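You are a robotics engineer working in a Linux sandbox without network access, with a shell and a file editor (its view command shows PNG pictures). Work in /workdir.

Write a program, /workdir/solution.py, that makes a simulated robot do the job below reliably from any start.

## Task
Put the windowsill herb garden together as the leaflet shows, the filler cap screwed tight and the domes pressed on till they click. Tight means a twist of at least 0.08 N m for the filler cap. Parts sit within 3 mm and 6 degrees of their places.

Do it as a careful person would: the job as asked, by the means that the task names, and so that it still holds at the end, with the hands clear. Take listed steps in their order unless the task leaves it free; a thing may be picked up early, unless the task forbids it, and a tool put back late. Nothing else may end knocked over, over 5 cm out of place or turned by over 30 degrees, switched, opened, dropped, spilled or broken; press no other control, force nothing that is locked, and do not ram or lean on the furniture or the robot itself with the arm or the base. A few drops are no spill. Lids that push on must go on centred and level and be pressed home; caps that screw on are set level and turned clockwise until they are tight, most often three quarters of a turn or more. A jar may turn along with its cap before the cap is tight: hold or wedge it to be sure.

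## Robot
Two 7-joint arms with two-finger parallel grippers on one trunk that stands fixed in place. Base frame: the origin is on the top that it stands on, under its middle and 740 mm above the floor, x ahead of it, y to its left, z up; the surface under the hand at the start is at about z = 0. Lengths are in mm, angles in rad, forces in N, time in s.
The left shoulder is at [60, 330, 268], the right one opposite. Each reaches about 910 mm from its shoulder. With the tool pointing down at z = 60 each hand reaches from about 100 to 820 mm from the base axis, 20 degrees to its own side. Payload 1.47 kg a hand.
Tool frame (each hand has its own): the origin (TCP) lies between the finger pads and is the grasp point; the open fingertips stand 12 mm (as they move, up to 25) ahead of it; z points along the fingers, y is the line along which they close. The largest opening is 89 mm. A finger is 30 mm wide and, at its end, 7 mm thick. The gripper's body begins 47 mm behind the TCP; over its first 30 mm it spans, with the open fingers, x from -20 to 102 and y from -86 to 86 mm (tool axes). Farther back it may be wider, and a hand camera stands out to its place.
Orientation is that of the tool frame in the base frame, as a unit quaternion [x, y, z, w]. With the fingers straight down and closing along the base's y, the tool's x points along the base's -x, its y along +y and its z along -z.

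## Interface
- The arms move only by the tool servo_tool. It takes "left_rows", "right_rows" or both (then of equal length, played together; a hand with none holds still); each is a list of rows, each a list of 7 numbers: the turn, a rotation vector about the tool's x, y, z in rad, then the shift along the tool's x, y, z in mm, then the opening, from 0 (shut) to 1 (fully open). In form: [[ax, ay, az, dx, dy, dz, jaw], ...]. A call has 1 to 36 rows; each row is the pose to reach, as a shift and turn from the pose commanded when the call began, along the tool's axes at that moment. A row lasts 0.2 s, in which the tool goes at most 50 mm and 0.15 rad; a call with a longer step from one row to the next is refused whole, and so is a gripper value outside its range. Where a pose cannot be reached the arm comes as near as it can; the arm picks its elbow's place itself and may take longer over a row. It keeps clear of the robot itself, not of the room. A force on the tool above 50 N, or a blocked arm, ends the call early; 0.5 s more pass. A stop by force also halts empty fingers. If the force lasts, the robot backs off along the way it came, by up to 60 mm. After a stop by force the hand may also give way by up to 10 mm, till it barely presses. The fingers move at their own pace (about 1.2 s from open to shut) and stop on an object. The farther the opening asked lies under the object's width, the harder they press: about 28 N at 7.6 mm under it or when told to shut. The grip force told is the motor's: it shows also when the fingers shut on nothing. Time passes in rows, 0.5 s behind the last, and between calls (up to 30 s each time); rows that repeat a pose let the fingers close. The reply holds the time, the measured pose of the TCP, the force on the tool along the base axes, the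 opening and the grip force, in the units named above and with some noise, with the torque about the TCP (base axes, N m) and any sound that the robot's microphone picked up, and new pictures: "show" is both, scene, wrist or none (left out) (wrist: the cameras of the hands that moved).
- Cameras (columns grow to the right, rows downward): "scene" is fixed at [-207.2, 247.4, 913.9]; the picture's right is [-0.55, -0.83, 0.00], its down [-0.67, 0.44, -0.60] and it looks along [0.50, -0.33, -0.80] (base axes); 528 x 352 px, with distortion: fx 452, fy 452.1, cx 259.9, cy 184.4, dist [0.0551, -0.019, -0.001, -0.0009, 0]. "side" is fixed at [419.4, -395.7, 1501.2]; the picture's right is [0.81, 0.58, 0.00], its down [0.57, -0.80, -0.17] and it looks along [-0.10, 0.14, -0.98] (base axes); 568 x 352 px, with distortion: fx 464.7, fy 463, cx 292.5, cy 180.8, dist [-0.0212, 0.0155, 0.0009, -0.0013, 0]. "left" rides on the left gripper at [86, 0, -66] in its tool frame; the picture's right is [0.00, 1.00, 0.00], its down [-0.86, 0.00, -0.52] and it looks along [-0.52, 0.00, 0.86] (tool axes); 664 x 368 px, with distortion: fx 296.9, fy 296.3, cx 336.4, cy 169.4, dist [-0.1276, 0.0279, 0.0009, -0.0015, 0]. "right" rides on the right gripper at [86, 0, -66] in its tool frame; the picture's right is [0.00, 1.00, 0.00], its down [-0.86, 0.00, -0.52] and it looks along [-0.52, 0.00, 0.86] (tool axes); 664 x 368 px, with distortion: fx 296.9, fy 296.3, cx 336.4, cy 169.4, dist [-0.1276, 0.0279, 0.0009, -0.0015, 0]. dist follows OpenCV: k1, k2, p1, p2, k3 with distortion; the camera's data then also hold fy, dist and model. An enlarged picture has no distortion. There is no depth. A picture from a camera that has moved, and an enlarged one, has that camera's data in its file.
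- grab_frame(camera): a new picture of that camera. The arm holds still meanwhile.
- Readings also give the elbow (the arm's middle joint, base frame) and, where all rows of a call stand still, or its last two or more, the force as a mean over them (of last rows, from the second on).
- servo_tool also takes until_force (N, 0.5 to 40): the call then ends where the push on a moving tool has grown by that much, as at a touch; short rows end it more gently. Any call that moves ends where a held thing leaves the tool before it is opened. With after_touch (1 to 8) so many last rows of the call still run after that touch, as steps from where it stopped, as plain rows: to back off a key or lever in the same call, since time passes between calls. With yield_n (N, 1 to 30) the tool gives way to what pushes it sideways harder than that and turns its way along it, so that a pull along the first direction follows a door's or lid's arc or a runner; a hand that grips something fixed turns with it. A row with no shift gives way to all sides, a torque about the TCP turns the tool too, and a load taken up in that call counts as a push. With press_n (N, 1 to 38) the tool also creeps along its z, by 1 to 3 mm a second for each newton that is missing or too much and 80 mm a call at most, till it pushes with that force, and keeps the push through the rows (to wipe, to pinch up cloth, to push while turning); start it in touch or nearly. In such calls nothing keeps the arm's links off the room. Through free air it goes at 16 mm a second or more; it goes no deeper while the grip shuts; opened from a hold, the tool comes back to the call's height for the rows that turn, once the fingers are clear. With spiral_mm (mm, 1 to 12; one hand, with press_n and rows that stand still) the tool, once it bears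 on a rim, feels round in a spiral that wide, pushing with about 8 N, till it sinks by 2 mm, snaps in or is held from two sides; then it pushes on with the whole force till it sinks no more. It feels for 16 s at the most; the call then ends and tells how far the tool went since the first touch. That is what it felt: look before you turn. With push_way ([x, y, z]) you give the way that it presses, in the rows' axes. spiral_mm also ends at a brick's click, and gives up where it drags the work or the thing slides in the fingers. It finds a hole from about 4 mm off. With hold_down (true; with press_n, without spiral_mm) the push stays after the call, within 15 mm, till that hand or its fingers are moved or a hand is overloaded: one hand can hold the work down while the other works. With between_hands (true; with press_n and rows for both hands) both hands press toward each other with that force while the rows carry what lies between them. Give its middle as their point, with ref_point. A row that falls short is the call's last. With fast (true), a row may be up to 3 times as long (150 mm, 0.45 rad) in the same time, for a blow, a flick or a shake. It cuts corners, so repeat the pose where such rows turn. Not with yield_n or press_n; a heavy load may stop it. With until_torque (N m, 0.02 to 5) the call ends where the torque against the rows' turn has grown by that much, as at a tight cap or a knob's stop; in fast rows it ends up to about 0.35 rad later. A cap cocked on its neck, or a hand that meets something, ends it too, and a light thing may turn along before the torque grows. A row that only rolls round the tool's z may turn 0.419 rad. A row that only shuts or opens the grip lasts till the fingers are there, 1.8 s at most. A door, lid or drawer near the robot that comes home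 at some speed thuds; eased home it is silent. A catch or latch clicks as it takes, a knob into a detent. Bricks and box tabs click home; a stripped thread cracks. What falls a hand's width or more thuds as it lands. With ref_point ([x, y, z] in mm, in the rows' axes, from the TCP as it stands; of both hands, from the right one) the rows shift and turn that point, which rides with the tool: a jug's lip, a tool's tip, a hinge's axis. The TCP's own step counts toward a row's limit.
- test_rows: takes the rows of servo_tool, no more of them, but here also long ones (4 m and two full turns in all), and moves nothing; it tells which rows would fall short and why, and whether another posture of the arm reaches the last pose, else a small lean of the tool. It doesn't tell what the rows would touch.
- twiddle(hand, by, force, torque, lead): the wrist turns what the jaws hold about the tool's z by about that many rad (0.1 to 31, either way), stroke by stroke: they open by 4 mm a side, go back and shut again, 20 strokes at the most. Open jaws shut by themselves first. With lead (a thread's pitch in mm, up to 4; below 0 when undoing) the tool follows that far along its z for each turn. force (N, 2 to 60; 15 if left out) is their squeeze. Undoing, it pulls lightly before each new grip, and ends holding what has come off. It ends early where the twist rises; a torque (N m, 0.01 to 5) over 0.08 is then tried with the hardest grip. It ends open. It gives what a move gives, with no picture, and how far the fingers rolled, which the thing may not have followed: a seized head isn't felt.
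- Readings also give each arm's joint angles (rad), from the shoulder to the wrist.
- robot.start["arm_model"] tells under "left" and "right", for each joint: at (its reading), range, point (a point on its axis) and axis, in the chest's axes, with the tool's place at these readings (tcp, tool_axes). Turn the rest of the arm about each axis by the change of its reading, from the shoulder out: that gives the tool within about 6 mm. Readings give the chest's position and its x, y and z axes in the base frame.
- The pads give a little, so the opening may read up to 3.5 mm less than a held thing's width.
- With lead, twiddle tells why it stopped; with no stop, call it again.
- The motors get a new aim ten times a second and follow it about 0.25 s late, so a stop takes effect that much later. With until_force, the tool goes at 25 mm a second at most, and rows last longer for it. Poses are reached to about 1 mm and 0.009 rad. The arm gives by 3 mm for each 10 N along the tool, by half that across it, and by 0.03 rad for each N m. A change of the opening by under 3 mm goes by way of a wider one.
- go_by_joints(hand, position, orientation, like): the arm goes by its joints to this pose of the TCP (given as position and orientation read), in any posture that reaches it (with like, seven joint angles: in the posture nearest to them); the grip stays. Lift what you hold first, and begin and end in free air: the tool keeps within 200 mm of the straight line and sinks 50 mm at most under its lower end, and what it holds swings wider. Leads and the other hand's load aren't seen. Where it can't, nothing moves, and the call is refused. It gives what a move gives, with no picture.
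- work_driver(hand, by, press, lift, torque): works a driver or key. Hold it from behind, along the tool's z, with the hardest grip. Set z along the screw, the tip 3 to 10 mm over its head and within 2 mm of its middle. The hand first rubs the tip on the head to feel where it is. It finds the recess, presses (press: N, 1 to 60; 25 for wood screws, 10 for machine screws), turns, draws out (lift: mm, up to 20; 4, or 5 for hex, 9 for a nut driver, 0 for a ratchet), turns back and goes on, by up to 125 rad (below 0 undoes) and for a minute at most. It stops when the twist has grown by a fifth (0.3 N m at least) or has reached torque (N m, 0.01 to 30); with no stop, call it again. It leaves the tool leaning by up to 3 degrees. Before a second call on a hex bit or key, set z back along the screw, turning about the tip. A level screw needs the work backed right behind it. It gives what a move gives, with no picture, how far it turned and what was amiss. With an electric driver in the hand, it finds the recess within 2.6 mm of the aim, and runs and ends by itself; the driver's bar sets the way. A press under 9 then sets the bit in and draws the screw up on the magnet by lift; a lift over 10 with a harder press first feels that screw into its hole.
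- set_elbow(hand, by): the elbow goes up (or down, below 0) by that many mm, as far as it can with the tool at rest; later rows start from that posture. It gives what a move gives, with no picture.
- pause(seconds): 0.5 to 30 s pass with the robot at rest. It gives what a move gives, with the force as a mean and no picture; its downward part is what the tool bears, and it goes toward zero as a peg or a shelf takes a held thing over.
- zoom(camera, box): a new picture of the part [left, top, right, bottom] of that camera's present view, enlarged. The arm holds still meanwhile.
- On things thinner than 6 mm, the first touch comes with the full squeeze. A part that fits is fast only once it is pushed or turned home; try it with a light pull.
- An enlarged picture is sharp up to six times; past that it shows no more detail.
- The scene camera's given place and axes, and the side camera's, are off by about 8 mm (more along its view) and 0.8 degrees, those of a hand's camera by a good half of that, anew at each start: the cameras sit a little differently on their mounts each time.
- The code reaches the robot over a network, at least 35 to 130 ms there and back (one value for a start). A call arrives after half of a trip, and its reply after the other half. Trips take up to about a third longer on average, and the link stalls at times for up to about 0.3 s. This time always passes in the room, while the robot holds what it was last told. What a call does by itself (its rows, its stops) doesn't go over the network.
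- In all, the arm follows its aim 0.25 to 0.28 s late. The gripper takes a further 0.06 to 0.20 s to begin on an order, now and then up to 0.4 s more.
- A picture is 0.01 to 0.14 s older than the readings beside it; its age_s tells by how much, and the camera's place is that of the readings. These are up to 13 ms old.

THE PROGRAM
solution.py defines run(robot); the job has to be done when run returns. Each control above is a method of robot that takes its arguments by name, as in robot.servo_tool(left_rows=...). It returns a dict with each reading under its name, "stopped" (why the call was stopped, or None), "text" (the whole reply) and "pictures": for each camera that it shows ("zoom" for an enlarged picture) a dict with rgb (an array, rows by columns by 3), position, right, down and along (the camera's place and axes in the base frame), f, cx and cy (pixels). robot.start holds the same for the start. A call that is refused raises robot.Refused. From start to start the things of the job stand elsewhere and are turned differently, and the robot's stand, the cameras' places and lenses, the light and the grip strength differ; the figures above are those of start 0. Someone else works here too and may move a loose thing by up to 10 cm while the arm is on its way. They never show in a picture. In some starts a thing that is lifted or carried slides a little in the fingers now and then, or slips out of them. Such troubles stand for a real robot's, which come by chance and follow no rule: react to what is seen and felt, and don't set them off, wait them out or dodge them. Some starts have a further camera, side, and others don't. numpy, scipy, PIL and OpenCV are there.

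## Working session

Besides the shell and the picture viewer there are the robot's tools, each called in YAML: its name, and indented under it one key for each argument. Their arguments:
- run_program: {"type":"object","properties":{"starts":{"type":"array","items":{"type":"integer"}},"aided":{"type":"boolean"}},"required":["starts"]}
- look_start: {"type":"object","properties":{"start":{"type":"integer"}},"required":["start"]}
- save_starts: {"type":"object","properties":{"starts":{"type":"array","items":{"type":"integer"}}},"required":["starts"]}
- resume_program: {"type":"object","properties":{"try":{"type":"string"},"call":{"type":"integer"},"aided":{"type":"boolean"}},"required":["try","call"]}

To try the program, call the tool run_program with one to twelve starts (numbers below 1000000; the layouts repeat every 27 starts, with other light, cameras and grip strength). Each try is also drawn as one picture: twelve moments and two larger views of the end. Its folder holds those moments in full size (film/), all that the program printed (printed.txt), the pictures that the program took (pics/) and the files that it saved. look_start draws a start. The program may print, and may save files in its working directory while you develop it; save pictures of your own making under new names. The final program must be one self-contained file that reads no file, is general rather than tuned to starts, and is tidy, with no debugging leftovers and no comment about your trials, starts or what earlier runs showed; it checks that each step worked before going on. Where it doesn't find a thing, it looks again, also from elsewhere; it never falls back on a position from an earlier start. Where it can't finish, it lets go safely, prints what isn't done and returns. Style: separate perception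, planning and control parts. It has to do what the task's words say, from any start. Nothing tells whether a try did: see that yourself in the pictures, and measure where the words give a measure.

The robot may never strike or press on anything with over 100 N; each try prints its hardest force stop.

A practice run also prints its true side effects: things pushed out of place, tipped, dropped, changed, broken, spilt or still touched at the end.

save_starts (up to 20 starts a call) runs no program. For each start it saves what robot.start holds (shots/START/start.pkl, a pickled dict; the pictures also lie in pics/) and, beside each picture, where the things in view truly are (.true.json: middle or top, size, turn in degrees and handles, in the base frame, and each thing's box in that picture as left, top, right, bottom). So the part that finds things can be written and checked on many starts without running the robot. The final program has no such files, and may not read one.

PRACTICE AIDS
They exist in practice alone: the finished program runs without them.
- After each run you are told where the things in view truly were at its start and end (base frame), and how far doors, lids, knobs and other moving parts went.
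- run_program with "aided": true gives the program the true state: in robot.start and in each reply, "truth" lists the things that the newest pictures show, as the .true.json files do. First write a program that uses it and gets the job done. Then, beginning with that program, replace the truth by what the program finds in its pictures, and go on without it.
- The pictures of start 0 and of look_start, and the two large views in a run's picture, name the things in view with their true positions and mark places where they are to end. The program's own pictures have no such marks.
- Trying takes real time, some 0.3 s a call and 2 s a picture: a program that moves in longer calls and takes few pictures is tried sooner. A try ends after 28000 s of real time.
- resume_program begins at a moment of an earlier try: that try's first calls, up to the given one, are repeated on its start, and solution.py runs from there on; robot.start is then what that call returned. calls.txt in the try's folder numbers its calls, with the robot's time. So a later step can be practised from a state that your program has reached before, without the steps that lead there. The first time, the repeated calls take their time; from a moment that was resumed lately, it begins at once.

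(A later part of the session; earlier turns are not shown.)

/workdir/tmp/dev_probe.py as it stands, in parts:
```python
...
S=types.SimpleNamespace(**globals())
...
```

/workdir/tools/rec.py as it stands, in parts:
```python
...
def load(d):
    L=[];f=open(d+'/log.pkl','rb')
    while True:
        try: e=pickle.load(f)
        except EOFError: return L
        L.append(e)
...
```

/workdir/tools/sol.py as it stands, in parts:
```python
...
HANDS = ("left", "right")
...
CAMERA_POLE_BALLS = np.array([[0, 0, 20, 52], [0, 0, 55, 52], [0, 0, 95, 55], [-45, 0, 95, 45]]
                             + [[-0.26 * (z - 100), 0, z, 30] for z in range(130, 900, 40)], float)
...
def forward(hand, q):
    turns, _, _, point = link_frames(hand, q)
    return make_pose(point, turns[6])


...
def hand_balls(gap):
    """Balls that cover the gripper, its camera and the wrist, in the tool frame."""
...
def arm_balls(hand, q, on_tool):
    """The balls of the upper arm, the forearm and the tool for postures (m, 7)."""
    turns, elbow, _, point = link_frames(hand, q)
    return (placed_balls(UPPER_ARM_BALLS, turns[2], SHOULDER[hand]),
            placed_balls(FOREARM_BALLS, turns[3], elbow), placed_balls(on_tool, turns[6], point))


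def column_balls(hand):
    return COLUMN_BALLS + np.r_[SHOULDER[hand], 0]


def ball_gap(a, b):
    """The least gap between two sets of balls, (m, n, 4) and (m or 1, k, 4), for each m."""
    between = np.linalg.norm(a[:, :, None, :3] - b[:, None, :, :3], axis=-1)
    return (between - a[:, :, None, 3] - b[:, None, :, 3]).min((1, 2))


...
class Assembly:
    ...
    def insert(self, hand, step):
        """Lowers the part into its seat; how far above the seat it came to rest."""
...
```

```bash
cd /workdir; cat > tmp/an.py <<'E'
import sys,pickle,glob;sys.path.insert(0,'tools')
import sol as S,numpy as np
np.set_printoptions(precision=2,suppress=True,linewidth=220)
D=[d for f in sorted(glob.glob('runs/010*/probe.pkl')) for d in pickle.load(open(f,'rb'))]
def feats(h,q,qo):
    o=S.HANDS[1-S.HANDS.index(h)];b=S.hand_balls(60);up,fo,to=S.arm_balls(h,q[None],b)
    cam=to[:,-5:-3];wr=to[:,-3:];gr=to[:,:-5];oa=np.concatenate(S.arm_balls(o,qo[None],b),1)
    G=lambda a,b:int(S.ball_gap(a,b)[0]);c=S.column_balls(h)[None];oc=S.column_balls(o)[None];P=S.CAMERA_POLE_BALLS[None]
    own=np.concatenate([c,up[:,:1]],1);oth=np.concatenate([oc,oa[:,:1]],1)
    return dict(g_c=G(gr,c),c_c=G(cam,c),w_c=G(wr,c),g_u=G(gr,up),c_u=G(cam,up),w_u=G(wr,up),f_c=G(fo[:,1:],own),t_f=G(to[:,:-3],fo[:,:4]),t_P=G(to,P),l_P=G(np.concatenate([up,fo],1),P),t_oc=G(to,oc),t_oa=G(to,oa),l_oa=G(np.concatenate([up,fo],1),oa))
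if __name__=='__main__':
  F=[feats(d['hand'],d['q'],d['other']) for d in D];K=list(F[0]);X=np.array([[f[k] for k in K] for f in F])
  ok=np.array([d['ok'] for d in D]);j=np.array([d['kind']=='j' for d in D])
  print(K);print('min ok  ',X[ok&j].min(0));print('min servo ok',X[ok&~j].min(0) if (ok&~j).any() else '')
  for d,x in zip(D,X):
    if d['kind']=='j' and not d['ok'] and abs(d['q']-d['q0']).max()<.2: print('J',S.forward(d['hand'],d['q'])[:3,3].round(),d['q'],{k:int(v) for k,v in zip(K,x) if v<60})
    if d['kind']=='s': print('S',d['ok'],round(d['err']),{k:int(v) for k,v in zip(K,x) if v<60},str(d['text'])[:100])
  print('long refused',sum(d['kind']=='j' and not d['ok'] and abs(d['q']-d['q0']).max()>=.2 for d in D))
  print('deviation',np.percentile([abs(d['q']-d['got']).max() for d in D if d['ok'] and d['kind']=='j'],[50,90,99,100]))
E
python3 tmp/an.py | cut -c1-220 | head -70
```

```text
['g_c', 'c_c', 'w_c', 'g_u', 'c_u', 'w_u', 'f_c', 't_f', 't_P', 'l_P', 't_oc', 't_oa', 'l_oa']
min ok   [  9  10  32 -16 -15 -14   3  11   7  16  14  10  41]
min servo ok [ 16   6  62 -16   5  10  40   5  55  21  42  18  63]
J [ 61. 140. 150.] [ 0.52 -0.76  0.59  2.8  -2.51 -0.93  1.22] {'g_c': 50, 'g_u': 23, 'w_u': 31, 't_f': 44, 't_P': 55}
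S True 1 {'g_c': 50, 'g_u': 23, 'w_u': 31, 't_f': 44, 't_P': 55} []
S True 1 {'g_c': 37, 'g_u': 12, 'w_u': 30, 't_f': 41} []
J [ 127. -122.  114.] [ 1.64  0.35 -0.26  1.91  0.13  1.21  0.48] {'t_oa': 24}
S True 1 {'t_oa': 24} []
S False 15 {'t_oa': 22} ['left hand out of reach, approached as far as the arm can: row 1 (row 1: the arm would meet the oth
J [-142. -248.  883.] [ 1.71  0.23  0.14  1.05 -0.5  -0.18  0.84] {'t_P': 31, 'l_P': 33}
S False 44 {'t_P': 31, 'l_P': 33} ["left hand out of reach, approached as far as the arm can: row 2 (row 2: the arm would meet the rob
S False 157 {'t_P': 42, 'l_P': 42} ["left hand out of reach, approached as far as the arm can: row 1 (row 1: the arm would meet the rob
J [ 180. -216.  186.] [ 0.57  0.51  0.96  1.72 -0.46  1.15 -2.77] {'t_oc': 41, 't_oa': 17}
S False 6 {'t_oc': 41, 't_oa': 17} ['left hand out of reach, approached as far as the arm can: row 1 (row 1: the arm would meet the oth
J [ 98. 451. 216.] [-1.57 -1.47  0.17  2.93  0.17  1.68  0.52] {'g_c': 26, 'g_u': -8, 'w_u': 41, 'f_c': 40, 'l_P': 21}
S True 2 {'g_c': 26, 'g_u': -8, 'w_u': 41, 'f_c': 40, 'l_P': 21} []
J [108. 173. 158.] [ 0.31 -0.76  0.54  2.79 -2.64 -0.99  1.35] {'g_c': 36, 'g_u': 5, 'w_u': 23, 't_f': 40}
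S True 1 {'g_c': 36, 'g_u': 5, 'w_u': 23, 't_f': 40} []
S True 1 {'g_c': 16, 'g_u': -16, 'w_u': 11, 't_f': 35} []
J [ 93. 158. 199.] [ 0.24 -0.73  0.69  2.61 -2.66 -1.18  1.29] {'g_c': 55, 'g_u': 28, 't_f': 30}
S True 1 {'g_c': 55, 'g_u': 28, 't_f': 30} []
J [ 195. -167.  305.] [ 1.28  0.12  0.02  1.67  0.01  1.34 -0.59] {'t_oa': 36}
S False 28 {'t_oa': 36} ['left hand out of reach, approached as far as the arm can: row 1 (row 1: the arm would meet the oth
S False 64 {'t_oa': 28} ['left hand out of reach, approached as far as the arm can: row 1 (row 1: the arm would meet the oth
S False 99 {'t_oa': 29} ['left hand out of reach, approached as far as the arm can: row 1 (row 1: the arm would meet the oth
J [140. 200. 143.] [ 0.02 -0.66  0.64  2.78 -2.68 -0.98  2.02] {'g_c': 48, 'g_u': 21, 'w_u': 25, 't_f': 41}
S True 1 {'g_c': 48, 'g_u': 21, 'w_u': 25, 't_f': 41} []
J [173. 407. 196.] [-0.62 -1.42  0.01  2.99  0.01  1.58  1.28] {'g_c': 10, 'g_u': -15, 'w_u': 36, 'f_c': 24, 't_f': 58}
S False 21 {'g_c': 10, 'g_u': -15, 'w_u': 36, 'f_c': 24, 't_f': 58} ["left hand out of reach, approached as far as the arm can: row 2 (row 2: the arm would meet the rob
J [206. 260. 202.] [ 0.92  0.51  0.49  1.49 -0.16  1.16  1.5 ] {'t_oa': 43}
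S False 9 {'t_oa': 43} ['right hand out of reach, approached as far as the arm can: row 1 (row 1: the arm would meet the ot
S False 32 {'t_oa': 31, 'l_oa': 51} ['right hand out of reach, approached as far as the arm can: row 1 (row 1: the arm would meet the ot
S False 54 {'t_oc': 59, 't_oa': 18, 'l_oa': 31} ['right hand out of reach, approached as far as the arm can: row 1 (row 1: the arm would meet the ot
J [  21. -132.  170.] [ 0.77 -0.98  0.4   2.91 -2.41 -0.94  0.12] {'g_c': 40, 'g_u': 6, 'c_u': 56, 'w_u': 10, 'f_c': 44, 't_f': 46}
J [  21. -132.  170.] [ 0.77 -0.98  0.4   2.91 -2.41 -0.94  0.12] {'g_c': 40, 'g_u': 6, 'c_u': 56, 'w_u': 10, 'f_c': 44, 't_f': 46}
J [  21. -132.  170.] [ 0.77 -0.98  0.4   2.91 -2.41 -0.94  0.12] {'g_c': 40, 'g_u': 6, 'c_u': 56, 'w_u': 10, 'f_c': 44, 't_f': 46}
S True 2 {'g_c': 40, 'g_u': 6, 'c_u': 56, 'w_u': 10, 'f_c': 44, 't_f': 46} []
S True 1 {'g_c': 32, 'g_u': 1, 'c_u': 51, 'w_u': 13, 'f_c': 56, 't_f': 43} []
S True 0 {'g_c': 25, 'g_u': -5, 'c_u': 47, 'w_u': 17, 't_f': 40} []
J [ 200. -251.  132.] [-0.5  -0.6   0.69  2.77 -2.67 -0.91  2.25] {'g_u': 33, 'w_u': 30, 't_f': 45}
S True 1 {'g_u': 33, 'w_u': 30, 't_f': 45} []
J [233. 360. 240.] [ 1.3   0.91 -0.03  0.69  0.13  1.43 -1.27] {'t_oa': 28, 'l_oa': 38}
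J [233. 360. 240.] [ 1.3   0.91 -0.03  0.69  0.13  1.43 -1.27] {'t_oa': 28, 'l_oa': 38}
J [233. 360. 240.] [ 1.3   0.91 -0.03  0.69  0.13  1.43 -1.27] {'t_oa': 28, 'l_oa': 38}
S False 28 {'t_oa': 28, 'l_oa': 38} ['right hand out of reach, approached as far as the arm can: row 1 (row 1: the arm would meet the ot
S False 67 {'t_oa': 35, 'l_oa': 39} ['right hand out of reach, approached as far as the arm can: row 1 (row 1: the arm would meet the ot
S False 106 {'t_oa': 36, 'l_oa': 45} ['right hand out of reach, approached as far as the arm can: row 1 (row 1: the arm would meet the ot
J [177. 229. 186.] [ 1.53  0.38 -0.2   1.68  0.08  1.09  2.7 ] {'t_oc': 48, 't_oa': 15, 'l_oa': 50}
S False 17 {'t_oc': 48, 't_oa': 15, 'l_oa': 50} ['right hand out of reach, approached as far as the arm can: row 1 (row 1: the arm would meet the ot
J [191. 222. 236.] [ 1.44  0.33 -0.13  1.59  0.05  1.22  2.57] {'t_oa': 34, 'l_oa': 53}
J [191. 222. 236.] [ 1.44  0.33 -0.13  1.59  0.05  1.22  2.57] {'t_oa': 34, 'l_oa': 53}
J [191. 222. 236.] [ 1.44  0.33 -0.13  1.59  0.05  1.22  2.57] {'t_oa': 34, 'l_oa': 53}
S False 29 {'t_oa': 34, 'l_oa': 53} ['right hand out of reach, approached as far as the arm can: row 1 (row 1: the arm would meet the ot
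S False 72 {'t_oa': 32, 'l_oa': 55} ['right hand out of reach, approached as far as the arm can: row 1 (row 1: the arm would meet the ot
S False 115 {'t_oa': 33, 'l_oa': 59} ['right hand out of reach, approached as far as the arm can: row 1 (row 1: the arm would meet the ot
J [ 135. -164.  152.] [-0.02 -0.64  0.8   2.68 -2.61 -1.01  2.13] {'g_u': 53, 'w_u': 56, 't_f': 40}
S True 1 {'g_u': 53, 'w_u': 56, 't_f': 40} []
S True 1 {'g_u': 54, 'w_u': 53, 't_f': 41} []
S True 1 {'g_u': 54, 'w_u': 50, 't_f': 42} []
J [234. 362. 372.] [ 0.96  0.6   0.53  1.04 -0.15  1.13 -2.34] {'t_oa': 28}
J [234. 362. 372.] [ 0.96  0.6   0.53  1.04 -0.15  1.13 -2.34] {'t_oa': 28}
J [234. 362. 372.] [ 0.96  0.6   0.53  1.04 -0.15  1.13 -2.34] {'t_oa': 28}
S False 12 {'t_oa': 28} ['right hand out of reach, approached as far as the arm can: row 2 (row 2: the arm would meet the ot
S False 68 {'t_oa': 23, 'l_oa': 55} ['right hand out of reach, approached as far as the arm can: row 1 (row 1: the arm would meet the ot
S False 120 {'t_oa': 32, 'l_oa': 46} ['right hand out of reach, approached as far as the arm can: row 1 (row 1: the arm would meet the ot
J [ 190. -442.  182.] [-1.81 -0.88  0.54  2.77 -2.56 -1.11  1.25] {'g_c': 45, 'g_u': 8, 'w_u': 32, 't_f': 34}
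S True 1 {'g_c': 45, 'g_u': 8, 'w_u': 32, 't_f': 34} []
S False 12 {'g_c': 17, 'g_u': -11, 'w_u': 26, 't_f': 28} ["right hand out of reach, approached as far as the arm can: row 2 (row 2: the arm would meet the ro
J [ -35. -185.  125.] [ 0.88 -0.69  0.87  2.77 -2.51 -0.96 -0.98] {'c_c': 6, 'g_u': 48, 'c_u': 5, 'w_u': 41, 't_f': 42, 'l_P': 28}
S True 1 {'c_c': 6, 'g_u': 48, 'c_u': 5, 'w_u': 41, 't_f': 42, 'l_P': 28} []
```

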